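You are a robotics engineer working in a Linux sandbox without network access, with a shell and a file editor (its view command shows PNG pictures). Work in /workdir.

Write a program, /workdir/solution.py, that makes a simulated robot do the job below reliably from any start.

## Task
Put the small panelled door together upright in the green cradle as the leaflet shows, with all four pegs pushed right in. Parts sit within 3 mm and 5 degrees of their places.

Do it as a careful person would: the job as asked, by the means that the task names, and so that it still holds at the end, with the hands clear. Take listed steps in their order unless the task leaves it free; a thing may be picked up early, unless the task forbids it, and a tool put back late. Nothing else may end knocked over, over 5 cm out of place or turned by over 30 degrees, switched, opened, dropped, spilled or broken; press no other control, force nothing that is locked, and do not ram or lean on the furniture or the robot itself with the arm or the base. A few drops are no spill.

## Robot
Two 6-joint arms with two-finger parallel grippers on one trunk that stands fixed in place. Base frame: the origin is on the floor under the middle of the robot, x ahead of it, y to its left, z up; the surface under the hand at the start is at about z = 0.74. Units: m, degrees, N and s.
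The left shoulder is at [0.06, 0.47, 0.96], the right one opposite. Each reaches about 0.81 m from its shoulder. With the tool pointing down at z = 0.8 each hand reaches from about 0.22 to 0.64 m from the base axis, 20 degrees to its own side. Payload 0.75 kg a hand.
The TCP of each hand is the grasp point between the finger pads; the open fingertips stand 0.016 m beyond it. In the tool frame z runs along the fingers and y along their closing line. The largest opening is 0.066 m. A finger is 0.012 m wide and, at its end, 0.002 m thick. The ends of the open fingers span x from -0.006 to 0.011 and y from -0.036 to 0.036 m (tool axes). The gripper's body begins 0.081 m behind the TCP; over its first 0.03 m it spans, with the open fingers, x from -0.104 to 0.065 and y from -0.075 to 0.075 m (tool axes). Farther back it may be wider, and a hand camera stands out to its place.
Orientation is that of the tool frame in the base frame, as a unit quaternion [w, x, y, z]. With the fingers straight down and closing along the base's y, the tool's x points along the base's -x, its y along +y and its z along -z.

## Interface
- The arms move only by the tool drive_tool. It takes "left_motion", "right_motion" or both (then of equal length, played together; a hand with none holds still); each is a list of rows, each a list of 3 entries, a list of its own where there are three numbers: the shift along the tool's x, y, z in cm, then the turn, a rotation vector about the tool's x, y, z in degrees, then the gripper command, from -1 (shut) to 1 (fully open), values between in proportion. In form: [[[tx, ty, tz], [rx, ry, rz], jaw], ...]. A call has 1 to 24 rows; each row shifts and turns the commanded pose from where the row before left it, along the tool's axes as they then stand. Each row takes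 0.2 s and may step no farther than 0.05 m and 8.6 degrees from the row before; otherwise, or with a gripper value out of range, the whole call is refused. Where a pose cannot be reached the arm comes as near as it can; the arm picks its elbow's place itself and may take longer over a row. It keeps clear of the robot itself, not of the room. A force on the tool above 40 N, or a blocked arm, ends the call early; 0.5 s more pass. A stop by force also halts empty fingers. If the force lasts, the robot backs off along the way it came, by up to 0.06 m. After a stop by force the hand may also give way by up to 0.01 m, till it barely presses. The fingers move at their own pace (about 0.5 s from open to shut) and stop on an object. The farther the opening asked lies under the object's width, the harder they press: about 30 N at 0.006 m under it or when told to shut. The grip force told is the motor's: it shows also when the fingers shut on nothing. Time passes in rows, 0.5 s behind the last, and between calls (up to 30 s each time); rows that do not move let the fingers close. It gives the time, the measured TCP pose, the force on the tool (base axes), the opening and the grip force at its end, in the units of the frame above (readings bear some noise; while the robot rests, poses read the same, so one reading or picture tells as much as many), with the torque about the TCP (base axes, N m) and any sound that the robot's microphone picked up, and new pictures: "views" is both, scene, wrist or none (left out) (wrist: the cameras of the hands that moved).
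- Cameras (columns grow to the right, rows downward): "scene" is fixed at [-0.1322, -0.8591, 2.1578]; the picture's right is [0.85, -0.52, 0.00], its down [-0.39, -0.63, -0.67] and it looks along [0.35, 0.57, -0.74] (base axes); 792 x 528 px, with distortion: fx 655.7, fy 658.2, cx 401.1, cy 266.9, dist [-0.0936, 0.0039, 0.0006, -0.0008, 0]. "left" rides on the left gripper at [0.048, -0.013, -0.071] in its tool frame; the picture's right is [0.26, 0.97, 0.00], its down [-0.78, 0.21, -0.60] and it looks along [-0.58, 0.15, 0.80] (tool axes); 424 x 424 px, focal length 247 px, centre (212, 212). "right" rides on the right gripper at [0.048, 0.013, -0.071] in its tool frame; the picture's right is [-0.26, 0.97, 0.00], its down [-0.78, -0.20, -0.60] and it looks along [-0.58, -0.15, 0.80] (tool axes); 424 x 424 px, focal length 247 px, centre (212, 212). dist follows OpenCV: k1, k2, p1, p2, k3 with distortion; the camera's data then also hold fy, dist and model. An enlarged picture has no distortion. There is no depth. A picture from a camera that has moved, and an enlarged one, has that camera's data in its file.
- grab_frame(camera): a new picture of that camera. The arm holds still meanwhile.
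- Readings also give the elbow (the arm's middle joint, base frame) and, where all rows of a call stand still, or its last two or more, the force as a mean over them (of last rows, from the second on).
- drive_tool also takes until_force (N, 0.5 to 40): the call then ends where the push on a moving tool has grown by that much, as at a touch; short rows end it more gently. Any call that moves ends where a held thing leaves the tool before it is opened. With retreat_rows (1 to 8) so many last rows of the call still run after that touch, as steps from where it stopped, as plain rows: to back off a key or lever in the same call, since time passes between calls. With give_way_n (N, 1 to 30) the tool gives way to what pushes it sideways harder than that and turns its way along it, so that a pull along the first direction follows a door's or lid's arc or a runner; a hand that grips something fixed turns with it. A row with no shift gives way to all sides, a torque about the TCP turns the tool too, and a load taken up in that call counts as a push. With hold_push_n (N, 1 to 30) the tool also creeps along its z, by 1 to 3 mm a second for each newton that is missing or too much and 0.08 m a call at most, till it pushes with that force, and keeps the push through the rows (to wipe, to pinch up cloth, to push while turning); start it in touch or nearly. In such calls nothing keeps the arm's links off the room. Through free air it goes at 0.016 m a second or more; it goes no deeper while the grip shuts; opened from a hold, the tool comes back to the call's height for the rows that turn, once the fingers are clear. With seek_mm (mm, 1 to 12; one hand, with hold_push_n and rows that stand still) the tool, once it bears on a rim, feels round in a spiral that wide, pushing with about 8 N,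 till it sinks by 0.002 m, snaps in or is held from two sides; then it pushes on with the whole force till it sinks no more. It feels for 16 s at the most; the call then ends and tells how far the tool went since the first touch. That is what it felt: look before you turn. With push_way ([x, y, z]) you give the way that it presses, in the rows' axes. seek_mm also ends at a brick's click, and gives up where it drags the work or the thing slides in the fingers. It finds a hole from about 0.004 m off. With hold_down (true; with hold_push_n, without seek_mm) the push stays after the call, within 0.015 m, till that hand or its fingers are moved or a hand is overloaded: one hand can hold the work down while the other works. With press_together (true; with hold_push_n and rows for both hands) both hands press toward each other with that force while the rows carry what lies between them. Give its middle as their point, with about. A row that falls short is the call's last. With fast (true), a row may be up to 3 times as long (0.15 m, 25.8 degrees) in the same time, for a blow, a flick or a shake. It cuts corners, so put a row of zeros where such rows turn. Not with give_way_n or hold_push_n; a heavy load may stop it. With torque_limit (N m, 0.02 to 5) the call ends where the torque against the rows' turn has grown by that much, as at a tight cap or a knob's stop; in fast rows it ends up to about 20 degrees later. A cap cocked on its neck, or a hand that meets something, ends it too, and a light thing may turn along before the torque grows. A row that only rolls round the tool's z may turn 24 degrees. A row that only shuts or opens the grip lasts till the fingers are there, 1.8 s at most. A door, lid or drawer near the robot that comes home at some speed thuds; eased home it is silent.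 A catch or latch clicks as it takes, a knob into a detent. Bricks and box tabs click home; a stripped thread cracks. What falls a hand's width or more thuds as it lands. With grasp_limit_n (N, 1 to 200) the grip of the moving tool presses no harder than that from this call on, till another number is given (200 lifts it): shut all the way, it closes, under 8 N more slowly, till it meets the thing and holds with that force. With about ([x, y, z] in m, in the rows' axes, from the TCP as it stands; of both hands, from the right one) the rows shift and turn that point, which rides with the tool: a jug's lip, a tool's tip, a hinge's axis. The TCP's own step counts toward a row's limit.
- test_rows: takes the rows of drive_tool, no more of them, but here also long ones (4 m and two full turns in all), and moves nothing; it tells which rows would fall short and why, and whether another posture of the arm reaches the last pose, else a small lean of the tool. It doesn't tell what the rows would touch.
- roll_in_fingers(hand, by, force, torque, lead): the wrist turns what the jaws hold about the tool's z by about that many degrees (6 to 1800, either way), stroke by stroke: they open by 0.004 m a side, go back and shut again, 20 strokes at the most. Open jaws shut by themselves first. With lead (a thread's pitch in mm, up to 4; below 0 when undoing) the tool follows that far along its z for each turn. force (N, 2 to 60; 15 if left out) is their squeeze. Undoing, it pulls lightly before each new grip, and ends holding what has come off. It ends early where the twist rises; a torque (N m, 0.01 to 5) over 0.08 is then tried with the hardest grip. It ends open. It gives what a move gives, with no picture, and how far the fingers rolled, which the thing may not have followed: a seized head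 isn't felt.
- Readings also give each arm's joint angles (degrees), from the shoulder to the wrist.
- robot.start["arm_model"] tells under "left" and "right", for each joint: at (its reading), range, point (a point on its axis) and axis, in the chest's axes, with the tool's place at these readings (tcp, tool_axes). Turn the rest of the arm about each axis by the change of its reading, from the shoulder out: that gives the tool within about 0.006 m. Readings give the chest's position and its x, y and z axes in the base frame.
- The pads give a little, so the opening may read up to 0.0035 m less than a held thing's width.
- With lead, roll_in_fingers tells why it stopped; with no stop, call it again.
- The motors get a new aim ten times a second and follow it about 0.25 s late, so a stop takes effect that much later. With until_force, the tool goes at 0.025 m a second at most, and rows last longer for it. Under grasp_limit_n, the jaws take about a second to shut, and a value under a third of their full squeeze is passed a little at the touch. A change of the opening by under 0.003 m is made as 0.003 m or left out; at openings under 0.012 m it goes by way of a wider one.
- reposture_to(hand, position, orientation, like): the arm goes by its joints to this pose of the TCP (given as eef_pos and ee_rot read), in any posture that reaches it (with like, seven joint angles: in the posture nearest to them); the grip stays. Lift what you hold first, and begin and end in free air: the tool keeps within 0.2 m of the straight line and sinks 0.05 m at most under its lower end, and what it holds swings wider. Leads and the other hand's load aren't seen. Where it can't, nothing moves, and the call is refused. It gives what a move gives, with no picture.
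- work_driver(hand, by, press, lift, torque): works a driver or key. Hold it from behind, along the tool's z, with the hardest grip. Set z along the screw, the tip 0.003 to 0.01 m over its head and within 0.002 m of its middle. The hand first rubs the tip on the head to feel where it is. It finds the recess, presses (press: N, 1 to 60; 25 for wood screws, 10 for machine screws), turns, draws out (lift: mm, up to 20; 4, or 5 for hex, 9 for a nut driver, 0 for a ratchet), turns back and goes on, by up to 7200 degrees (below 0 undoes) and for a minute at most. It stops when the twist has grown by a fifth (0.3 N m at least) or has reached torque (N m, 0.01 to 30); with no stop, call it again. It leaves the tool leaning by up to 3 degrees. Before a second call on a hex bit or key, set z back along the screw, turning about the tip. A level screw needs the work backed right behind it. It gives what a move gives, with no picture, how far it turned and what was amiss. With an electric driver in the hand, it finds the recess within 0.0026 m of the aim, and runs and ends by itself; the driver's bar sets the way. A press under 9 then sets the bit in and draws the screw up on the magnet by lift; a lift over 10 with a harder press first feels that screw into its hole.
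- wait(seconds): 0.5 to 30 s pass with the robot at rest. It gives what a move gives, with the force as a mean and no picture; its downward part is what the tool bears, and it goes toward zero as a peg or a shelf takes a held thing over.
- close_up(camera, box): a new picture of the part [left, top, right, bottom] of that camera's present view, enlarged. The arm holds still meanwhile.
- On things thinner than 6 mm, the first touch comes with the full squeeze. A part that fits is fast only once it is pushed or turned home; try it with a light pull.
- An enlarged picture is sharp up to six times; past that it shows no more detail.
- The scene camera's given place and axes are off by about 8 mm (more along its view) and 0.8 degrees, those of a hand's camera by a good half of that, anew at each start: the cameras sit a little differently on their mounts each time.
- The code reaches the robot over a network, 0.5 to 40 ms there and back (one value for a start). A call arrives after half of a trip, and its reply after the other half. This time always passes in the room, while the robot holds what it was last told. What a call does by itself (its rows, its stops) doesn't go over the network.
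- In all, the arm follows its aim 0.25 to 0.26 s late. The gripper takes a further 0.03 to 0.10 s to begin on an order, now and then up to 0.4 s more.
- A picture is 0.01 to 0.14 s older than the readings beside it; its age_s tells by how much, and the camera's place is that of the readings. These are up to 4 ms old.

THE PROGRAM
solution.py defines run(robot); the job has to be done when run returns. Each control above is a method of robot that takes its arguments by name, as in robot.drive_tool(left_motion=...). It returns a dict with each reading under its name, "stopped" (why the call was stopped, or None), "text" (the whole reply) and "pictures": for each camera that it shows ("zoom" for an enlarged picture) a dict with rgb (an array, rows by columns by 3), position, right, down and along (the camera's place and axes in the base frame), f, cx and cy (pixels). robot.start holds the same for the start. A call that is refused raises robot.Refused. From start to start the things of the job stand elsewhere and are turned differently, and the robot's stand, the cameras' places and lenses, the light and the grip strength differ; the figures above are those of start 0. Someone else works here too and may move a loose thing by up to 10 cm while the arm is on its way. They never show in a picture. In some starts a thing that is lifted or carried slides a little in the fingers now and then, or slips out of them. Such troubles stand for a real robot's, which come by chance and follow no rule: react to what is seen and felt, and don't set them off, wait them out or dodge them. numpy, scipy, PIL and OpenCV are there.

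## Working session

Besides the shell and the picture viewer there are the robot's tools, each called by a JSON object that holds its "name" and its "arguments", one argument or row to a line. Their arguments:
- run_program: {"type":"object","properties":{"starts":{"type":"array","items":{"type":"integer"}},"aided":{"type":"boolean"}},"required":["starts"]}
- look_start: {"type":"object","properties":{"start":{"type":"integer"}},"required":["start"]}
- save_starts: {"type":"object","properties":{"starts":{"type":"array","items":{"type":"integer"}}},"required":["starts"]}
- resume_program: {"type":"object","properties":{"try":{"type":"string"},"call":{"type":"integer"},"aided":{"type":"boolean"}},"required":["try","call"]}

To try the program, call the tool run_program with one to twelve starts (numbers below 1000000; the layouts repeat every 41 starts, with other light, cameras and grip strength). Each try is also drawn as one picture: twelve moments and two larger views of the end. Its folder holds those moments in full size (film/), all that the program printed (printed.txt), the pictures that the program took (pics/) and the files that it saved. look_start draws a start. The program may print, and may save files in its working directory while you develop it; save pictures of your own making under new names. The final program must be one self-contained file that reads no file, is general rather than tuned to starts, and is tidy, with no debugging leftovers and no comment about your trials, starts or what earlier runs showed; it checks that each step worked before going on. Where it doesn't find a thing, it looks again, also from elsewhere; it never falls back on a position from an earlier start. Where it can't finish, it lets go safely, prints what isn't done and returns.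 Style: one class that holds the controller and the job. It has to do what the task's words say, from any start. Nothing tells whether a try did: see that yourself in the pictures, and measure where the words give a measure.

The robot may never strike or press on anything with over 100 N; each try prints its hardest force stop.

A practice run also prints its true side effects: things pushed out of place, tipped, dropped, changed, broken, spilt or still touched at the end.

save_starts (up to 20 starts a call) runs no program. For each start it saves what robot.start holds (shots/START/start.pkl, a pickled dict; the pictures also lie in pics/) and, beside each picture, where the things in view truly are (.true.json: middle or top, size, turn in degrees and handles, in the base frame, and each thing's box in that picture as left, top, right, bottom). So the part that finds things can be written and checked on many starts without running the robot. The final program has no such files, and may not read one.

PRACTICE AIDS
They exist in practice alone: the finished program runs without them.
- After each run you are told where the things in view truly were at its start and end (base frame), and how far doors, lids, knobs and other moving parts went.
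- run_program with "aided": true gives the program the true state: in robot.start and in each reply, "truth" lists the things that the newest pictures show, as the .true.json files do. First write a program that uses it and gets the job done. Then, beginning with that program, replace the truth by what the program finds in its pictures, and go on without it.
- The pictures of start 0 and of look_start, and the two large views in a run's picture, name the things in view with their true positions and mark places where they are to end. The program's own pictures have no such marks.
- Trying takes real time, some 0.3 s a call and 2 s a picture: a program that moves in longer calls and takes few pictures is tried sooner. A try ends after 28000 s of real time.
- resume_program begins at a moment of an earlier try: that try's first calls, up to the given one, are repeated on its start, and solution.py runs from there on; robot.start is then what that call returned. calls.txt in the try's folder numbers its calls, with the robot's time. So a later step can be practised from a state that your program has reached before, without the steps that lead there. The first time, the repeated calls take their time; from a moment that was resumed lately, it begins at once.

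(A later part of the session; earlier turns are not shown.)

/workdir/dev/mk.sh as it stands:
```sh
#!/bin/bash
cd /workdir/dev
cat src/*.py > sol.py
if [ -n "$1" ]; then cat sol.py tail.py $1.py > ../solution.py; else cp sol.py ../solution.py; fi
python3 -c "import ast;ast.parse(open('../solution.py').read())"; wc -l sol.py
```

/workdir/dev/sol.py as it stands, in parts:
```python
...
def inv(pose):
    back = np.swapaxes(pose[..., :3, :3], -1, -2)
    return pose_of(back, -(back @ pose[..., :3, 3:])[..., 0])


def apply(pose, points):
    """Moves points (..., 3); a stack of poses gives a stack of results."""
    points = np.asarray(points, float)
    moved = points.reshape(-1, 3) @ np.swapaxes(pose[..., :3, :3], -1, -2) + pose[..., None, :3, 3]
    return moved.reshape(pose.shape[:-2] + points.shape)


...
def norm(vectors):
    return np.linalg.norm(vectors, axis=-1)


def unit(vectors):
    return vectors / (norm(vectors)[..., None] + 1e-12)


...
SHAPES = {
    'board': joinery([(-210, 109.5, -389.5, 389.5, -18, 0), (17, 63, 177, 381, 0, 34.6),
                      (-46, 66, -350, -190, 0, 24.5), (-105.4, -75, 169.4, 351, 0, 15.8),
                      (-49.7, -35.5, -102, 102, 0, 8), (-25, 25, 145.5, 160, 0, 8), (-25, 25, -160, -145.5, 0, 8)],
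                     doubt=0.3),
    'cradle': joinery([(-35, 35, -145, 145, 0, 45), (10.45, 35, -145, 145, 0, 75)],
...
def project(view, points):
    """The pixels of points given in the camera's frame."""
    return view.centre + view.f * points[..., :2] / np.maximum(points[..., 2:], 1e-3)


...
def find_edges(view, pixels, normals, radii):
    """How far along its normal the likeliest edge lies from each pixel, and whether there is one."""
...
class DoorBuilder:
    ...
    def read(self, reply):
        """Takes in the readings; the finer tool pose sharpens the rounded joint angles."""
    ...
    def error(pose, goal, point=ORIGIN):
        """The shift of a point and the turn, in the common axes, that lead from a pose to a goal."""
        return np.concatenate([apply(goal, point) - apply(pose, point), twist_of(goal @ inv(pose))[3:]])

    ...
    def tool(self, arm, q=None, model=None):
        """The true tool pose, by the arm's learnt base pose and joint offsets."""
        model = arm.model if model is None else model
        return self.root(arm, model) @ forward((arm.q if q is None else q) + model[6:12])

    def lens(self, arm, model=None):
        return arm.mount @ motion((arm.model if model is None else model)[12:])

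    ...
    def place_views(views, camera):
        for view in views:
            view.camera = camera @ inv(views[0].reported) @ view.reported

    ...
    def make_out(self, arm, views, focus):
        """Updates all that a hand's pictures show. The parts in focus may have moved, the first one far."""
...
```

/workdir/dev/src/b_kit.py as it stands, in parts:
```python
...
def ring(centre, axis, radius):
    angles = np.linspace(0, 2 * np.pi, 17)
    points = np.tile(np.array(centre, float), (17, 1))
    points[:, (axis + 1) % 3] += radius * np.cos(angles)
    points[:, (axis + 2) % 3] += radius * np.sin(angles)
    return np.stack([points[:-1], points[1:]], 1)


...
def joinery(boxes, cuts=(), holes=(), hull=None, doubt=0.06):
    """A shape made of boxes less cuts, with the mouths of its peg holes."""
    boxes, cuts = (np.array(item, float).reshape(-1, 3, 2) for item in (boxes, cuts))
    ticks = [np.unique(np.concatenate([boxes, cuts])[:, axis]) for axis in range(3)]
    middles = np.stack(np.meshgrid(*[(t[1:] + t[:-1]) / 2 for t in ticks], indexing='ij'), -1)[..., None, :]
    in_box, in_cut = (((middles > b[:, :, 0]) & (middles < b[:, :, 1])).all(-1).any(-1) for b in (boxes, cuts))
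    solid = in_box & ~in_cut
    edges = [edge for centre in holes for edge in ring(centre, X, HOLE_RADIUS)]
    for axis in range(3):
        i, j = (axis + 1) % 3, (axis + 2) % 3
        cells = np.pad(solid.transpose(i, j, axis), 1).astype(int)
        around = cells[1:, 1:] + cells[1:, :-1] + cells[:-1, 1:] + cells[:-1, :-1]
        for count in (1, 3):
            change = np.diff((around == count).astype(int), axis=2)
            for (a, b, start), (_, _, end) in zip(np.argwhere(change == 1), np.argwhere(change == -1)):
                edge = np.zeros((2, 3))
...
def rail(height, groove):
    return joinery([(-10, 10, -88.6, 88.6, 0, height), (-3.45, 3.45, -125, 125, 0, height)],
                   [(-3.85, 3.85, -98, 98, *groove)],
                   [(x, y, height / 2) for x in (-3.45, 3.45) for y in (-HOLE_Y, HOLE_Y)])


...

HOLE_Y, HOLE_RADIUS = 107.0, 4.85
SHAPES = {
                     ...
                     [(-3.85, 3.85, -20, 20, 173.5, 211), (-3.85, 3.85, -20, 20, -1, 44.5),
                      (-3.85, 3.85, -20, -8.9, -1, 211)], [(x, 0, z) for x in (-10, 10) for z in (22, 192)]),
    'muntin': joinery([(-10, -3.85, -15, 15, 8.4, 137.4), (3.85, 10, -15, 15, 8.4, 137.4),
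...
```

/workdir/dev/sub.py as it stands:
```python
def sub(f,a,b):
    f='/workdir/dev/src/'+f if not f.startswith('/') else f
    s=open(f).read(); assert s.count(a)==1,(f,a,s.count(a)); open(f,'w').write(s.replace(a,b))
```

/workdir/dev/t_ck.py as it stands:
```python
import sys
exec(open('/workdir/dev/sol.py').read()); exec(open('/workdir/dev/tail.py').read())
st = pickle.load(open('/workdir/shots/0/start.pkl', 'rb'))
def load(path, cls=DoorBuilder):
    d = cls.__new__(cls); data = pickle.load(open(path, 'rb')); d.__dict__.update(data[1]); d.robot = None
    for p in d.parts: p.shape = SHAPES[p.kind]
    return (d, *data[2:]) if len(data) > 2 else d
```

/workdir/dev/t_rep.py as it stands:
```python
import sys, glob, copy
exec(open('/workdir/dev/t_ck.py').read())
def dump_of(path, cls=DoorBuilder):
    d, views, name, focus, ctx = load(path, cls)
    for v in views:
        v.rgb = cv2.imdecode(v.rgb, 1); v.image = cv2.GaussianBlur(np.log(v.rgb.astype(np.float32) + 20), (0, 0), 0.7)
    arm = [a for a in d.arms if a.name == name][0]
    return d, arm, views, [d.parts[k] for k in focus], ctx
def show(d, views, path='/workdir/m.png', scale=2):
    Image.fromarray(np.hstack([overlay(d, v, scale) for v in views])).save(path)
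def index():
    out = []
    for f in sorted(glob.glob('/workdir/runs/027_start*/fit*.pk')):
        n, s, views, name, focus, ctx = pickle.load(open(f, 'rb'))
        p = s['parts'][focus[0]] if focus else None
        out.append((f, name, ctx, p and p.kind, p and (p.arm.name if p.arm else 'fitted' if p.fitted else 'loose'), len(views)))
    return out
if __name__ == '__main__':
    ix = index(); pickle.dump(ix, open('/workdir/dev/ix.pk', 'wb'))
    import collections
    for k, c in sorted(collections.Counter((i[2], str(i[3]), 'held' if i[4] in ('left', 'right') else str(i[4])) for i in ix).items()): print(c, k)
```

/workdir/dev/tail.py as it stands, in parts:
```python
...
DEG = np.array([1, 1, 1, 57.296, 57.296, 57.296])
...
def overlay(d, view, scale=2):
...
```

```bash
cd /workdir/dev; cat > r1.py <<'EOF'
exec(open('/workdir/dev/t_rep.py').read().split("if __name__")[0])
ix = pickle.load(open('ix.pk', 'rb'))
class T(DoorBuilder):
    nohunt = False
    def first_guess(s, views, turns, camera, doubt):
        c = super().first_guess(views, turns, camera, doubt)
        if s.nohunt: c[:-1] = 0
        return c
for f, name, ctx, kind, state, n in ix:
    if ctx == 'sees/take/take' and state in ('left', 'right'):
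        out = []
        for mode in (0, 1):
            d, arm, views, focus, _ = dump_of(f, T); p = focus[0]; was = p.pose; d.nohunt = mode
            ok = d.make_out(arm, views, focus)
            out.append(f'{ok} {p.support and round(p.support, 2)} {d.error(was, p.pose, p.shape.middle) * DEG}')
        print(f[14:], kind, *out, sep=' | ', flush=True)
EOF
time python3 r1.py
```

```text
027_start11/fit0104.pk | stile | True 0.31 [ 1.1   1.44 -2.74  3.6  -0.17  1.14] | True 0.31 [ 1.1   1.45 -2.74  3.61 -0.17  1.13]
027_start11/fit0111.pk | stile | True 0.67 [ 0.41 -0.93 -1.04 -0.64  0.76 -1.14] | True 0.57 [ 1.04 -0.19 -2.02 -1.    0.53  0.04]
027_start11/fit0371.pk | panel | True 1.0 [ 0.03  0.85 -0.94 -1.96 -0.09 -0.41] | True 1.0 [ 0.14  0.84 -1.   -1.92 -0.06 -0.42]
027_start11/fit0433.pk | panel | True 0.75 [ -0.7    9.93   0.95 -14.1    0.03  -2.54] | True 0.99 [  2.95  -4.91 -24.03   0.63  -0.09   0.31]
027_start11/fit0444.pk | panel | True 0.95 [  5.47   0.89 -28.01  14.12  -0.43   2.62] | False 0.75 [0. 0. 0. 0. 0. 0.]
027_start11/fit0526.pk | panel | True 0.93 [-0.18  0.47 -0.25 -0.36 -0.19  0.28] | True 0.93 [-0.17  0.46 -0.24 -0.38 -0.19  0.28]
027_start13/fit0118.pk | stile | True 0.34 [-1.07  0.67 -3.32  4.49  0.02 -0.4 ] | True 0.34 [-1.07  0.67 -3.34  4.51  0.02 -0.4 ]
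027_start13/fit0124.pk | stile | True 0.82 [ 0.09 -0.17  1.07 -3.48  0.77  0.19] | True 0.79 [ 0.04  0.3   0.38 -3.24  0.86  0.82]
027_start13/fit0423.pk | panel | True 1.0 [-2.11 -0.74 -0.25 -0.11  0.3  -0.04] | True 1.0 [-2.12 -0.74 -0.25 -0.11  0.3  -0.05]
027_start14/fit0119.pk | stile | True 0.93 [-0.51 -0.03 -0.16  0.43  0.24 -0.34] | True 0.92 [-0.5  -0.01 -0.2   0.46  0.16 -0.43]
027_start14/fit0379.pk | panel | True 1.0 [-0.15 -0.36 -0.06 -0.44  0.21 -0.06] | True 1.0 [-0.15 -0.36 -0.06 -0.44  0.22 -0.06]
027_start17/fit0121.pk | stile | True 0.85 [ 0.2   1.2  -0.45  1.05 -0.32  0.14] | True 0.86 [ 0.2   1.2  -0.46  1.06 -0.32  0.09]
027_start17/fit0410.pk | panel | True 0.99 [ 0.45  0.35  0.46 -0.16 -0.04 -0.21] | True 0.99 [ 0.45  0.35  0.46 -0.16 -0.04 -0.21]
027_start17/fit0470.pk | panel | True 0.73 [ 0.16  0.26  0.84 -0.31 -0.02 -0.1 ] | True 0.73 [ 0.16  0.26  0.84 -0.31 -0.02 -0.1 ]
027_start17/fit0539.pk | panel | True 0.93 [-0.91  2.5  -0.36  1.85  0.57 -0.18] | True 0.93 [-0.91  2.49 -0.36  1.84  0.57 -0.18]
027_start4/fit0106.pk | stile | True 0.5 [-0.35  0.89 -2.67  2.98  0.27  2.05] | True 0.73 [-0.54  0.77 -1.65  2.01  0.1   1.13]
027_start4/fit0333.pk | panel | True 0.84 [-0.32 -0.15  1.25 -0.18 -0.18  0.36] | True 0.85 [-0.32 -0.14  1.25 -0.18 -0.18  0.36]
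027_start4/fit0403.pk | panel | True 0.89 [  1.97  -0.51 -25.72  -0.56   0.02   0.59] | True 0.91 [  2.07  -0.79 -26.04  -0.42   0.12   0.29]
027_start4/fit0472.pk | panel | True 0.78 [-0.36  2.21  1.2   0.16  0.11 -0.22] | True 0.85 [-0.07 -0.72  1.55 -2.16 -0.1  -0.49]
027_start4/fit0574.pk | panel | True 0.91 [-0.57  0.94  2.17 -0.3  -0.11 -0.21] | True 0.91 [-0.59  0.95  2.18 -0.3  -0.11 -0.21]
027_start7/fit0155.pk | stile | True 0.63 [-0.12 -0.1  -1.26  1.53 -0.03  0.67] | True 0.68 [ 0.03 -0.34 -0.15  0.43  0.14  0.37]
027_start7/fit0419.pk | panel | True 1.0 [ 0.63 -0.01 -0.14 -0.33  0.26 -0.09] | True 1.0 [ 0.63 -0.01 -0.13 -0.33  0.26 -0.09]
real	1m8.131s
user	1m25.406s
sys	0m0.715s
```

```bash
cd /workdir/dev; cat > r2.py <<'EOF'
exec(open('/workdir/dev/t_rep.py').read().split("if __name__")[0])
ims = []
for f in sys.argv[1:]:
    d, arm, views, focus, _ = dump_of('/workdir/runs/' + f); p = focus[0]; was = p.pose
    print(np.sqrt(np.diag(d.spread[p.slots, p.slots])) * DEG)
    d.place_views(views, d.tool(arm) @ d.lens(arm))
    a = np.hstack([overlay(d, v, 1) for v in views])
    ok = d.make_out(arm, views, focus)
    ims.append(np.hstack([a, np.hstack([overlay(d, v, 1) for v in views])]))
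    print([v.size for v in views], d.error(was, p.pose, p.shape.middle) * DEG)
Image.fromarray(np.vstack(ims)).save('/workdir/m.png')
EOF
python3 r2.py 027_start11/fit0104.pk 027_start13/fit0118.pk
```

```text
[17.15  4.77  5.11  1.7   6.06  1.63]
[array([424, 424]), array([424, 424])] [ 1.1   1.44 -2.74  3.6  -0.17  1.14]
[17.17  4.73  5.1   1.69  6.05  1.64]
[array([424, 424]), array([424, 424])] [-1.07  0.67 -3.32  4.49  0.02 -0.4 ]
```

View /workdir/m.png

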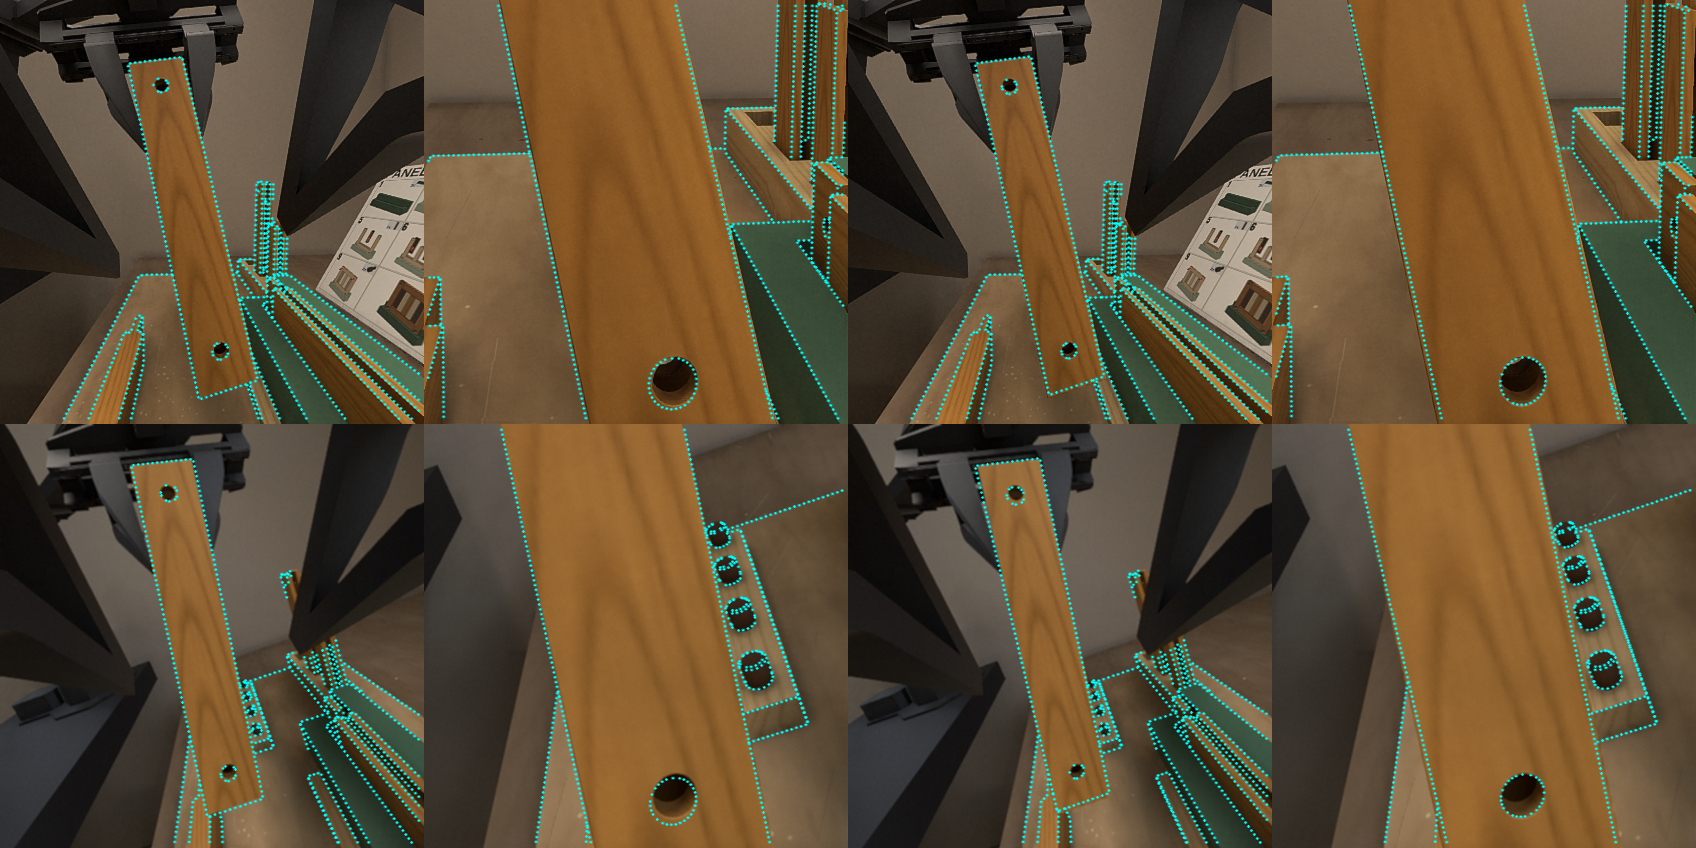

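```bash
cd /workdir/dev; cat > r3.py <<'EOF'
exec(open('/workdir/dev/t_rep.py').read().split("if __name__")[0])
ix = pickle.load(open('ix.pk', 'rb'))
import collections
# fit without rings, then measure the ring radius
for kind in ('stile', 'top rail', 'bottom rail'):
    s = SHAPES[kind]; s.all = s.edges; s.edges = s.edges[norm(s.edges[:, 0] - s.edges[:, 1]) > 2]
res = collections.defaultdict(list)
for f, name, ctx, kind, state, n in ix:
    if kind in ('stile', 'top rail', 'bottom rail') and (ctx in ('sees/take/take', 'sees/inspect/approach')) and state in ('left', 'right'):
        d, arm, views, focus, _ = dump_of(f); p = focus[0]; was = p.pose
        if not d.make_out(arm, views, focus): continue
        line = f'{f[14:]} {kind} {p.support:.2f} {d.error(was, p.pose, p.shape.middle) * DEG}'
        holes = [(x, 0, z) for x in (-10, 10) for z in (22, 192)] if kind == 'stile' else [(x, y, p.shape.size[2] / 2) for x in (-3.45, 3.45) for y in (-107, 107)]
        for v in views[1:]:
            for c in holes:
                eye = apply(inv(p.pose), v.camera[:3, 3])
                if (eye[0] - c[0]) * c[0] < 0 or abs(unit(eye - c)[0]) < 0.5: continue
                a = np.linspace(0, 2 * np.pi, 36, endpoint=False); rad = np.column_stack([0 * a, np.cos(a), np.sin(a)])
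                T = inv(v.camera) @ p.pose
                px = project(v, apply(T, c + 4.6 * rad)); px2 = project(v, apply(T, c + 5.6 * rad))
                if px.min() < 10 or px.max() > 414: continue
                tang = project(v, apply(T, c + 4.6 * rad + np.cross([1, 0, 0], rad) * 0.01)) - px
                nrm = unit(tang[:, ::-1] * [1, -1]); per = ((px2 - px) * nrm).sum(1)
                off, found = find_edges(v, px, nrm, abs(per) * 0.9 + 1)
                r = 4.6 + off / per
                if found.sum() < 28: continue
                A = np.column_stack([np.ones(36), rad[:, 1:]])[found]; w = np.ones(found.sum())
                for _ in range(6):
                    x = np.linalg.lstsq(A * w[:, None], r[found] * w, rcond=None)[0]; w = 1 / np.sqrt(1 + ((r[found] - A @ x) / 0.15) ** 2)
                line += f'\n      {c} r,dy,dz {x} px/mm {abs(per).mean():.1f} rms {np.median(abs(r[found] - A @ x)):.2f}'; res[kind].append(x)
        print(line, flush=True)
for k, x in res.items(): print(k, len(x), np.median(x, 0), np.std(x, 0))
EOF
time python3 r3.py | tail -120
```

```text
027_start11/fit0063.pk bottom rail 0.95 [0.09 0.51 0.06 0.02 0.26 0.12]
027_start11/fit0067.pk bottom rail 0.82 [ 0.27 -0.3  -0.07 -0.06 -0.01  0.09]
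      (-3.45, -107, np.float64(22.0)) r,dy,dz [4.85 0.09 0.08] px/mm 4.4 rms 0.02
027_start11/fit0104.pk stile 0.94 [ 0.22 -0.13  1.26 -0.75 -0.17 -0.42]
      (10, 0, 22) r,dy,dz [ 4.39  0.13 -0.37] px/mm 5.2 rms 0.04
027_start11/fit0111.pk stile 0.95 [-1.52 -1.16  1.7  -2.92  1.29 -2.02]
      (10, 0, 22) r,dy,dz [4.46 0.22 0.08] px/mm 3.6 rms 0.05
027_start11/fit0128.pk stile 0.94 [-0.68  0.35  4.63 -0.34  2.3  -0.18]
027_start11/fit0132.pk stile 0.91 [-0.    0.18  0.14  0.13  0.05  0.1 ]
027_start11/fit0135.pk stile 0.83 [ 0.03 -0.11  0.08 -0.02 -0.03  0.01]
027_start11/fit0169.pk stile 0.87 [-0.4  -0.78  0.32  0.75 -0.25  0.19]
027_start11/fit0172.pk stile 0.71 [ 0.1   0.29 -0.25 -0.12  0.1  -0.05]
027_start11/fit0592.pk top rail 0.98 [ 0.37  1.69 -1.82  2.95  0.07  0.27]
027_start11/fit0598.pk top rail 0.97 [ 0.   -0.   -0.2   0.07 -0.02  0.02]
      (-3.45, -107, np.float64(18.0)) r,dy,dz [4.87 0.07 0.07] px/mm 5.6 rms 0.03
027_start13/fit0061.pk bottom rail 0.81 [ 0.28 -0.08  0.52 -0.13  0.01 -0.  ]
027_start13/fit0065.pk bottom rail 0.92 [-0.32 -0.38 -0.17 -0.03  0.11 -0.05]
027_start13/fit0118.pk stile 0.89 [-0.18  0.99  1.12 -0.5  -0.39  0.03]
      (10, 0, 22) r,dy,dz [ 4.36  0.12 -0.37] px/mm 4.9 rms 0.02
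027_start13/fit0124.pk stile 0.80 [ 0.02 -0.29  3.15 -4.02  0.68 -0.64]
027_start13/fit0140.pk stile 0.58 [-0.72  1.16  2.96 -1.08  1.09 -1.26]
027_start13/fit0143.pk stile 0.69 [ 0.33 -0.08  0.05  0.35  0.    0.12]
027_start13/fit0176.pk stile 0.89 [ 0.23  0.71  0.24  0.29 -0.3   0.23]
027_start13/fit0179.pk stile 0.81 [-0.17  0.04 -0.28 -0.06  0.    0.08]
027_start13/fit0612.pk top rail 0.92 [ 0.01 -0.96  0.93  0.33  0.01 -0.28]
027_start13/fit0618.pk top rail 0.92 [-0.75 -0.63 -0.91 -0.14 -0.03 -0.  ]
027_start14/fit0065.pk bottom rail 0.77 [-1.46  0.74  1.04  0.42 -0.07  1.44]
      (-3.45, -107, np.float64(22.0)) r,dy,dz [4.86 0.09 0.26] px/mm 3.6 rms 0.03
027_start14/fit0069.pk bottom rail 0.76 [ 0.06 -0.32 -0.14 -0.12  0.   -0.1 ]
      (-3.45, -107, np.float64(22.0)) r,dy,dz [4.84 0.05 0.02] px/mm 5.6 rms 0.03
027_start14/fit0119.pk stile 0.95 [-0.94  0.63  1.52 -0.2  -0.12 -0.41]
      (10, 0, 22) r,dy,dz [ 4.37  0.12 -0.33] px/mm 3.0 rms 0.05
027_start14/fit0138.pk stile 0.88 [ 0.21  0.56  0.44 -1.3   0.46  0.67]
027_start14/fit0142.pk stile 0.88 [ 0.17  0.31 -0.12  0.02 -0.06 -0.06]
027_start14/fit0176.pk stile 0.91 [ 0.26  0.69 -0.15 -0.02 -0.23  0.2 ]
027_start14/fit0179.pk stile 0.79 [ 0.13 -0.12  0.38 -0.03 -0.01 -0.01]
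027_start14/fit0554.pk top rail 0.90 [ 0.63  4.61  0.67  1.48  0.21 -0.46]
027_start14/fit0560.pk top rail 0.94 [-0.28 -1.88 -0.19 -0.59  0.17  0.07]
027_start17/fit0061.pk bottom rail 0.91 [ 0.45  0.65 -0.01  0.2   0.18  0.13]
      (-3.45, -107, np.float64(22.0)) r,dy,dz [4.86 0.04 0.12] px/mm 3.6 rms 0.08
027_start17/fit0065.pk bottom rail 0.63 [ 0.39  0.01 -0.38 -0.13 -0.42  0.09]
027_start17/fit0121.pk stile 0.97 [0.3  1.53 0.82 0.11 0.26 0.08]
      (10, 0, 22) r,dy,dz [ 4.4   0.11 -0.17] px/mm 4.8 rms 0.05
027_start17/fit0137.pk stile 0.65 [0.18 0.66 1.74 0.18 0.83 0.57]
027_start17/fit0140.pk stile 0.70 [ 0.41 -0.27  0.77  0.06 -0.16  0.06]
027_start17/fit0176.pk stile 0.91 [-0.18 -0.21  0.65  0.14 -0.16  0.3 ]
027_start17/fit0179.pk stile 0.94 [ 0.42  0.49  0.13 -0.06  0.08 -0.06]
027_start17/fit0610.pk top rail 0.89 [ 0.42 -0.78  1.81  1.01  0.1  -0.04]
027_start17/fit0616.pk top rail 0.96 [-0.22  0.15 -2.37 -1.09 -1.06 -0.42]
027_start3/fit0063.pk bottom rail 0.91 [-0.16  0.8  -0.26  0.23  0.32  0.39]
      (-3.45, -107, np.float64(22.0)) r,dy,dz [ 4.85 -0.13  0.1 ] px/mm 3.4 rms 0.11
027_start3/fit0068.pk bottom rail 0.76 [ 0.5   0.07  0.44  0.04 -0.06 -0.05]
027_start3/fit0118.pk bottom rail 0.83 [-1.06  1.25  0.28  0.45  0.53  0.8 ]
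      (-3.45, -107, np.float64(22.0)) r,dy,dz [ 4.89 -0.08  0.19] px/mm 3.5 rms 0.07
027_start3/fit0122.pk bottom rail 0.69 [ 0.47 -0.12 -0.39 -0.08 -0.25 -0.05]
      (-3.45, -107, np.float64(22.0)) r,dy,dz [4.82 0.29 0.12] px/mm 5.3 rms 0.07
027_start4/fit0068.pk bottom rail 0.94 [-0.12  1.12  0.4   0.13 -0.03  0.26]
      (-3.45, -107, np.float64(22.0)) r,dy,dz [4.9  0.01 0.18] px/mm 3.6 rms 0.04
027_start4/fit0072.pk bottom rail 0.89 [ 0.57 -0.13 -0.11 -0.02 -0.06 -0.19]
027_start4/fit0106.pk stile 0.90 [-0.73  0.23  0.56 -0.24 -0.19 -0.1 ]
      (10, 0, 22) r,dy,dz [ 4.45 -0.06  0.  ] px/mm 5.2 rms 0.03
027_start4/fit0123.pk stile 0.63 [-1.49 -0.13  3.39  0.44  3.85 -1.02]
027_start4/fit0128.pk stile 0.67 [-0.15  1.19  0.53 -0.6   0.06 -0.55]
027_start4/fit0131.pk stile 0.64 [ 0.09  0.23  0.02 -0.05 -0.03  0.11]
027_start4/fit0167.pk stile 0.68 [-0.04  1.19  0.25  0.13 -0.04  0.16]
027_start4/fit0171.pk stile 0.95 [ 0.49 -0.32 -0.29 -0.21 -0.03 -0.07]
027_start4/fit0680.pk top rail 0.87 [-0.36  0.28  0.39  0.09 -0.45 -0.16]
027_start4/fit0689.pk top rail 0.94 [-0.35 -0.15 -0.02  0.01  0.14  0.03]
027_start7/fit0065.pk bottom rail 0.77 [-1.43  0.46  0.79  0.27  0.61  1.35]
      (-3.45, -107, np.float64(22.0)) r,dy,dz [4.84 0.05 0.06] px/mm 3.6 rms 0.04
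027_start7/fit0069.pk bottom rail 0.78 [ 0.88 -0.21  0.02  0.08 -1.11 -0.3 ]
027_start7/fit0121.pk bottom rail 0.87 [ 0.15  0.15  0.05  0.06 -0.56 -0.06]
      (-3.45, -107, np.float64(22.0)) r,dy,dz [ 4.8   0.07 -0.01] px/mm 6.5 rms 0.02
      (-3.45, 107, np.float64(22.0)) r,dy,dz [ 4.67 -0.07  0.02] px/mm 3.3 rms 0.03
027_start7/fit0155.pk stile 0.90 [-0.56 -1.4   2.41 -0.66  0.2   0.37]
      (10, 0, 22) r,dy,dz [ 4.4   0.1  -0.56] px/mm 5.0 rms 0.03
027_start7/fit0173.pk stile 0.90 [-0.38  0.01  2.63 -0.47  2.19 -0.47]
027_start7/fit0177.pk stile 0.77 [ 0.03  0.24  0.03  0.02 -0.04 -0.03]
027_start7/fit0211.pk stile 0.88 [ 0.09  0.8   0.39  0.37 -0.61  0.2 ]
027_start7/fit0215.pk stile 0.80 [ 0.25  0.25  0.15 -0.05  0.07  0.15]
027_start7/fit0633.pk top rail 0.96 [ 0.25  0.   -0.08 -0.01 -0.21 -0.15]
027_start7/fit0642.pk top rail 0.75 [-0.37  0.32 -0.5   0.03 -0.41 -0.16]
bottom rail 11 [4.85 0.05 0.1 ] [0.06 0.1  0.08]
stile 7 [ 4.4   0.12 -0.33] [0.04 0.08 0.21]
top rail 1 [4.87 0.07 0.07] [0. 0. 0.]
real	1m49.323s
user	2m16.244s
sys	0m2.429s
```

```bash
cd /workdir/dev; cat > /tmp/ed1.py <<'EOF'
import sys; sys.path.insert(0, '/workdir/dev')
from sub import sub
sub('b_kit.py', '''    """A shape made of boxes less cuts, with the mouths of its peg holes."""''', '''    """A shape made of boxes less cuts, with the mouths of its peg holes as (centre, radius)."""''')
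sub('b_kit.py', "edges = [edge for centre in holes for edge in ring(centre, X, HOLE_RADIUS)]", "edges = [edge for centre, radius in holes for edge in ring(centre, X, radius)]")
sub('b_kit.py', "[(x, y, height / 2) for x in (-3.45, 3.45) for y in (-HOLE_Y, HOLE_Y)])", "[((x, y, height / 2), 4.85) for x in (-3.45, 3.45) for y in (-HOLE_Y, HOLE_Y)])")
sub('b_kit.py', "HOLE_Y, HOLE_RADIUS = 107.0, 4.85", "HOLE_Y = 107.0")
sub('b_kit.py', """(-3.85, 3.85, -20, -8.9, -1, 211)], [(x, 0, z) for x in (-10, 10) for z in (22, 192)]),""",
 """(-3.85, 3.85, -20, -8.9, -1, 211)], [((x, 0, z), 4.4) for x in (-10, 10) for z in (22, 192)]),""")
EOF
python3 /tmp/ed1.py; ./mk.sh x7; cat > r4.py <<'EOF'
exec(open('/workdir/dev/t_rep.py').read().split("if __name__")[0])
ix = pickle.load(open('ix.pk', 'rb'))
for f, name, ctx, kind, state, n in ix:
    if eval(sys.argv[1]):
        d, arm, views, focus, _ = dump_of(f); p = focus[0]; was = p.pose
        if len(sys.argv) > 2: exec(sys.argv[2])
        ok = d.make_out(arm, views, focus)
        print(f[14:], ctx, kind, f'{ok} {p.support and round(p.support, 2)} {d.error(was, p.pose, p.shape.middle) * DEG}', flush=True)
EOF
python3 r4.py "kind=='stile' and ctx=='sees/take/take'" & python3 r4.py "kind=='peg' and ctx=='sees/take/take'" "if abs(p.pose[:3,3]-p.rack[:3,3]).max()<5: p.rest=p.rack" > /tmp/o2.txt; wait; cat /tmp/o2.txt
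```

```text
1988 sol.py
027_start11/fit0086.pk sees/take/take stile True 0.76 [ 0.02  0.01 -0.02  0.1  -0.02  0.04]
027_start11/fit0104.pk sees/take/take stile True 0.93 [ 0.13 -0.49  1.14 -1.1  -0.01  0.51]
027_start11/fit0111.pk sees/take/take stile True 0.92 [-1.91 -1.    2.26 -3.38  1.27 -2.26]
027_start11/fit0153.pk sees/take/take stile True 0.88 [-0.01  0.01  0.01  0.   -0.01  0.02]
027_start13/fit0104.pk sees/take/take stile True 0.97 [ 0.38  0.33  0.04 -0.01  0.18 -0.13]
027_start13/fit0118.pk sees/take/take stile True 0.88 [-0.16  0.7   0.93 -0.43 -0.47 -0.04]
027_start13/fit0124.pk sees/take/take stile True 0.78 [ 0.09 -0.62  3.39 -4.01  0.45 -0.97]
027_start13/fit0162.pk sees/take/take stile True 0.94 [-0.    0.01  0.01 -0.02 -0.   -0.  ]
027_start14/fit0101.pk sees/take/take stile True 0.91 [ 0.12  0.12 -0.01 -0.12  0.11  0.01]
027_start14/fit0119.pk sees/take/take stile True 0.96 [-0.79  0.38  0.92  0.01 -0.02 -0.33]
027_start14/fit0161.pk sees/take/take stile True 0.94 [ 0.02  0.06 -0.    0.01 -0.01  0.01]
027_start17/fit0106.pk sees/take/take stile True 0.86 [-0.11 -0.19  0.03  0.14 -0.09  0.01]
027_start17/fit0121.pk sees/take/take stile True 0.97 [0.38 1.39 0.73 0.1  0.27 0.09]
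027_start17/fit0160.pk sees/take/take stile True 0.93 [ 0.02  0.04 -0.01  0.02 -0.    0.  ]
027_start4/fit0090.pk sees/take/take stile True 0.92 [ 0.27  0.34 -0.02 -0.24  0.23  0.07]
027_start4/fit0106.pk sees/take/take stile True 0.71 [-0.99 -0.12  1.63 -1.44 -0.   -0.22]
027_start4/fit0152.pk sees/take/take stile True 0.76 [ 0.05  0.07 -0.04  0.06 -0.03 -0.06]
027_start7/fit0139.pk sees/take/take stile True 0.96 [ 0.   -0.03  0.01  0.08 -0.02 -0.  ]
027_start7/fit0155.pk sees/take/take stile True 0.83 [-0.27 -0.43  1.83 -1.7   0.19 -0.26]
027_start7/fit0197.pk sees/take/take stile True 0.98 [ 0.04  0.08 -0.01  0.03 -0.01 -0.01]
027_start11/fit0194.pk sees/take/take peg True 0.63 [-0.07 -0.04  0.   -0.08  0.31  0.03]
027_start11/fit0231.pk sees/take/take peg True 0.65 [ 0.05 -0.04  0.05  0.26 -0.6   0.03]
027_start11/fit0647.pk sees/take/take peg True 0.72 [ 0.03  0.02 -0.02 -0.09 -0.19  0.03]
027_start11/fit0683.pk sees/take/take peg True 0.64 [-0.02  0.04  0.    0.19  0.18  0.02]
027_start13/fit0202.pk sees/take/take peg True 0.84 [ 0.04 -0.06 -0.06 -0.24 -0.12  0.01]
027_start13/fit0241.pk sees/take/take peg True 0.63 [-0.03 -0.15  0.09  0.17 -0.06  0.03]
027_start13/fit0291.pk sees/take/take peg True 0.68 [ 0.5  -0.76 -0.97  1.61  0.21  0.11]
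027_start13/fit0673.pk sees/take/take peg True 0.79 [ 0.03  0.02 -0.01 -0.04 -0.07 -0.02]
027_start13/fit0708.pk sees/take/take peg True 0.6 [-0.03 -0.11  0.02  0.11  0.52  0.02]
027_start13/fit0735.pk sees/take/take peg True 0.71 [-4.38  4.35  2.54  1.11 -0.99  1.32]
027_start13/fit0752.pk sees/take/take peg True 0.76 [ 1.51 -0.96 -2.12  1.54 -0.9   4.51]
027_start14/fit0202.pk sees/take/take peg True 0.67 [-0.03 -0.    0.   -0.28  0.28  0.  ]
027_start14/fit0238.pk sees/take/take peg True 0.65 [-0.05 -0.1  -0.01 -0.63  0.21  0.  ]
027_start14/fit0612.pk sees/take/take peg True 0.66 [ 0.04  0.03  0.02  0.11 -0.05  0.04]
027_start14/fit0638.pk sees/take/take peg True 0.32 [ 0.3  -0.86 -1.09  0.16 -0.14 -0.12]
027_start14/fit0672.pk sees/take/take peg True 0.73 [ 0.1  -0.01 -0.08 -0.13 -0.1   0.04]
027_start14/fit0687.pk sees/take/take peg True 0.78 [ 0.24 -0.29 -0.48  0.05 -0.86  0.39]
027_start17/fit0198.pk sees/take/take peg True 0.65 [ 0.02 -0.07  0.07  0.27 -0.33  0.  ]
027_start17/fit0233.pk sees/take/take peg True 0.77 [ 0.13 -0.15 -0.16 -0.23 -0.5   0.  ]
027_start17/fit0270.pk sees/take/take peg True 0.69 [ 0.05 -0.01  0.03  0.27 -0.35 -0.  ]
027_start17/fit0676.pk sees/take/take peg True 0.63 [ 0.02 -0.01 -0.01 -0.07 -0.13 -0.02]
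027_start17/fit0727.pk sees/take/take peg True 0.82 [ 0.03 -0.09  0.05  0.05 -0.12  0.08]
027_start17/fit0767.pk sees/take/take peg True 0.88 [-0.17 -0.15  0.26  0.    0.11 -0.02]
027_start17/fit0783.pk sees/take/take peg True 0.92 [ -1.87   0.35  -1.65 -11.59   1.33  10.66]
027_start4/fit0195.pk sees/take/take peg True 0.57 [ 0.02 -0.04 -0.   -0.5   0.26 -0.06]
027_start4/fit0232.pk sees/take/take peg True 0.63 [ 0.04 -0.08  0.02  0.14 -0.25  0.01]
027_start4/fit0758.pk sees/take/take peg True 0.62 [-0.02 -0.11  0.05 -0.31  0.54 -0.06]
027_start4/fit0793.pk sees/take/take peg True 0.63 [-0.03 -0.03 -0.01 -0.15  0.4  -0.02]
027_start7/fit0239.pk sees/take/take peg True 0.62 [-0.01 -0.05 -0.   -0.38  0.35  0.01]
027_start7/fit0274.pk sees/take/take peg True 0.65 [ 0.06 -0.01  0.02  0.19 -0.44  0.01]
027_start7/fit0709.pk sees/take/take peg True 0.78 [ 0.02 -0.   -0.01 -0.08 -0.11 -0.01]
027_start7/fit0743.pk sees/take/take peg True 0.62 [-0.02 -0.04  0.02  0.06  0.22  0.02]
```

```bash
cd /workdir/dev; grep -h -A1 "look " ../runs/027_start*/log.txt | grep -o "focus [0-9.]*" | awk '{printf "%.1f\n", $2}' | sort | uniq -c; python3 r2.py 027_start4/fit0195.pk 027_start14/fit0672.pk 027_start17/fit0727.pk; sed -n 286,306p ../runs/027_start14/log.txt | cut -c1-260;  sed -n 316,346p ../runs/027_start17/log.txt | cut -c1-260
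```

```text
     11 0.0
      1 0.2
      7 0.3
      1 0.4
      5 0.5
     16 0.6
     51 0.7
     92 0.8
    188 0.9
    155 1.0
[0.18 0.2  0.07 0.39 0.38 0.5 ]
[array([424, 424]), array([424, 424])] [ 0.02 -0.04 -0.   -0.5   0.26 -0.06]
[0.15 0.12 0.11 0.17 0.18 2.42]
[array([424, 424]), array([424, 424])] [ 0.1  -0.01 -0.08 -0.13 -0.1   0.04]
[0.11 0.15 0.11 0.17 0.17 2.15]
[array([424, 424]), array([424, 424])] [ 0.03 -0.09  0.05  0.05 -0.12  0.08]
[645 t=2049 r=3837] FIND peg peg true [-70.  57.   8.] yaw 71.0 tilt 90 est-true [-34.54 -51.36  -2.58] rot [ -4.53 -37.3    8.88]
[650 t=2068 r=3848] look left True q=0.90 n=1 dt=0.3 cam [ 0.17 -0.02 -0.05  0.05 -0.02 -0.08] weak {}
[652 t=2074 r=3852] look left True q=0.90 n=1 dt=0.2 cam [-0.05  0.07 -0.19 -0.03 -0.01 -0.  ] weak {}
[656 t=2089 r=3862] look right True q=0.91 n=1 dt=0.3 cam [ 0.19 -0.45 -0.51  0.04 -0.01  0.09] weak {}
[658 t=2095 r=3866] look right True q=0.92 n=1 dt=0.2 cam [-0.28 -0.01 -0.07 -0.01 -0.1   0.  ] weak {}
[661 t=2126 r=3907] look left True q=0.85 n=1 dt=1.4 cam [-0.11  0.78  0.83 -0.25  0.05 -0.22] weak {'peg13': 0.5} 
        focus 0.9 [-0.49  1.29  0.68  3.12 -4.41 -3.92] sd [0.25 0.39 0.28 0.37 0.24 2.62]
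[665 t=2138 r=3915] look right True q=0.88 n=1 dt=0.7 cam [ 0.76 -0.25  0.05  0.03 -0.09  0.04] weak {'muntin6': 0.54} 
        focus 0.81 [ 0.79 -0.74 -1.18 -1.18 -0.71  0.62] sd [0.14 0.12 0.11 0.18 0.17 2.42]
[665 t=2138 r=3916] FOUND peg true [-70.  57.   8.] yaw 71.0 tilt 90 est-true [ 0.55  0.07 -1.12] rot [44.61 80.28 13.78] [-84.46  62.59   7.32]
[665 t=2138 r=3917] plan right upper peg  cost 47.1 lift None dt=1.3 [('left', 14.0, array([ 2., -0., 22.]), array([-0.99,  0.  ,  0.13]))] None
[672 t=2165 r=3933] look left True q=0.83 n=1 dt=0.6 cam [-0.06  0.04 -0.05 -0.02 -0.02  0.1 ] weak {} 
        focus 0.73 [ 0.1  -0.01 -0.08 -0.13 -0.1   0.04] sd [0.11 0.11 0.07 0.15 0.16 2.4 ]
[679 t=2186 r=3944] SETBACK right upper peg 3 the fingers missed the peg | offset [-221.85  163.71   64.62  158.73  -21.5     2.01]
[684 t=2195 r=3953] look left True q=0.87 n=1 dt=1.6 cam [ 0.72  0.37  0.62 -0.05  0.03  0.05] weak {'stile5': 0.0} 
        focus 0.89 [-0.23  0.99  0.74  1.45  0.18 -1.76] sd [0.38 0.29 0.3  0.29 0.35 2.19]
[684 t=2195 r=3956] plan right upper peg  cost 46.8 lift None dt=1.1 [('left', 14.0, array([ 2., -0., 22.]), array([-0.92,  0.  ,  0.38]))] None
[687 t=2205 r=3962] look left True q=0.85 n=1 dt=0.9 cam [-0.06  0.01 -0.09  0.08 -0.04 -0.05] weak {'panel9': 0.22} 
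        focus 0.78 [ 0.24 -0.29 -0.48  0.05 -0.86  0.39] sd [0.19 0.11 0.14 0.16 0.2  1.9 ]
[694 t=2228 r=3975] SETBACK right upper peg 4 the fingers missed the peg | offset [-221.46  164.71   64.01  156.91  -23.58    2.77]
[694 t=2228 r=3975] STEP 11 False offset [-221.46  164.71   64.01  156.91  -23.58    2.77] peg true [-67.  62.   8.] yaw 70.0 tilt 90 est-true [-2.34 -4.24 -0.94] rot [119.47 -41.69 123.59]
[724 t=2252 r=3960] FOUND peg true [-61. -66.   7.] yaw 20.0 tilt 81 est-true [ 0.3  -0.18 -1.05] rot [77.44 26.82 -0.88] [-65.75 -51.16   3.71]
[724 t=2252 r=3961] plan right upper peg  cost 47.6 lift None dt=0.5 [('right', 14.0, array([ 1.,  1., 22.]), array([-0.68, -0.68, -0.26]))] None
[727 t=2258 r=3965] look right True q=0.88 n=1 dt=0.6 cam [-0.21 -0.22 -0.38  0.07 -0.02  0.03] weak {'stile4': 0.5, 'peg14': 0.54} 
        focus 0.82 [ 0.03 -0.09  0.05  0.05 -0.12  0.08] sd [0.1  0.12 0.09 0.15 0.15 2.14]
[733 t=2277 r=3975] SETBACK right upper peg 2 the fingers missed the peg | offset [-222.31   40.19   54.52  105.95   24.02   -5.35]
[738 t=2286 r=3985] SLIDE peg -2.0
[738 t=2286 r=3985] look right True q=0.70 n=4 dt=3.2 cam [ 0.11 -0.11  0.07 -0.04 -0.02  0.04] weak {'peg12': 0.29} 
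        focus 0.29 [-2.74 11.41  2.4   2.07  1.25  4.75] sd [0.36 0.48 0.23 0.38 0.39 0.5 ]
[741 t=2293 r=3992] SLIDE peg -1.75
[741 t=2293 r=3993] look left True q=0.63 n=4 dt=2.5 cam [-0.17 -0.33 -0.12 -0.07  0.1   0.03] weak {'peg12': 0.38} 
        focus 0.38 [-1.11  1.97 -1.01 -0.09 -0.05 -0.18] sd [0.45 0.28 0.36 0.38 0.4  0.5 ]
[741 t=2293 r=3993] FIND peg peg true [-58. -53.   7.] yaw -17.0 tilt 90 est-true [-6.53  0.11  0.39] rot [ 84.95 -36.78  74.46]
[746 t=2314 r=4003] look left True q=0.83 n=1 dt=0.3 cam [ 0.77 -0.65 -0.27  0.17  0.18  0.16] weak {'stile4': 0.33, 'panel10': 0.49}
[748 t=2320 r=4007] look left True q=0.91 n=1 dt=0.3 cam [ 0.21  0.04  0.07 -0.04 -0.   -0.03] weak {}
[752 t=2332 r=4014] look right True q=0.85 n=1 dt=0.2 cam [-0.18  0.02 -0.08  0.04 -0.02 -0.06] weak {'panel10': 0.47}
[754 t=2337 r=4017] look right True q=0.91 n=1 dt=0.2 cam [-0.05 -0.03  0.25 -0.1  -0.02 -0.05] weak {}
[758 t=2362 r=4046] look left True q=0.90 n=1 dt=1.5 cam [-0.13 -0.07  0.39 -0.02  0.02 -0.01] weak {} 
        focus 0.87 [ 2.58 -0.2   2.44  4.64  6.56  2.8 ] sd [0.22 0.43 0.53 0.41 0.26 3.7 ]
[761 t=2369 r=4052] look right True q=0.88 n=1 dt=0.7 cam [-0.13 -0.11  0.01  0.04  0.02  0.03] weak {} 
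        focus 0.82 [-0.04  0.69  0.1   0.4   1.14 -0.13] sd [0.12 0.21 0.17 0.2  0.16 2.54]
[761 t=2369 r=4053] FOUND peg true [-58. -53.   7.] yaw -17.0 tilt 90 est-true [-0.41 -0.59 -0.72] rot [  61.83   96.03 -107.82] [-53.91 -38.24   6.53]
[761 t=2369 r=4054] plan right upper peg  cost 48.0 lift None dt=0.6 [('left', 14.0, array([ 2.,  1., 22.]), array([-0.92, -0.38, -0.  ]))] None
[767 t=2390 r=4065] look left True q=0.93 n=1 dt=0.6 cam [ 0.57  0.37  0.3  -0.16 -0.01 -0.02] weak {} 
        focus 0.88 [-0.17 -0.15  0.26  0.    0.11 -0.02] sd [0.13 0.09 0.1  0.13 0.19 2.45]
[776 t=2415 r=4079] SETBACK right upper peg 3 the fingers missed the peg | offset [-221.7    53.36   52.54   73.66   -3.35    3.18]
[780 t=2420 r=4087] look left True q=0.77 n=3 dt=2.2 cam [ 0.14  0.35 -0.14 -0.    0.   -0.  ] weak {'peg12': 0.51} 
        focus 0.51 [-1.74 -1.17  1.23  3.07 -0.33  2.86] sd [0.56 0.33 0.31 0.32 0.57 2.58]
[780 t=2420 r=4088] plan right upper peg  cost 47.4 lift None dt=0.7 [('left', 14.0, array([ 2.,  1., 22.]), array([-0.89, -0.37,  0.26]))] None
[783 t=2427 r=4094] look left True q=0.93 n=3 dt=1.7 cam [ 0.41 -0.11 -0.1  -0.06 -0.06 -0.09] weak {} 
        focus 0.92 [ -1.87   0.35  -1.65 -11.59   1.33  10.66] sd [0.51 0.21 0.25 0.28 0.52 2.87]
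[790 t=2449 r=4106] SETBACK right upper peg 4 the fingers missed the peg | offset [-222.09   52.61   56.06   87.25    3.21    9.22]
```

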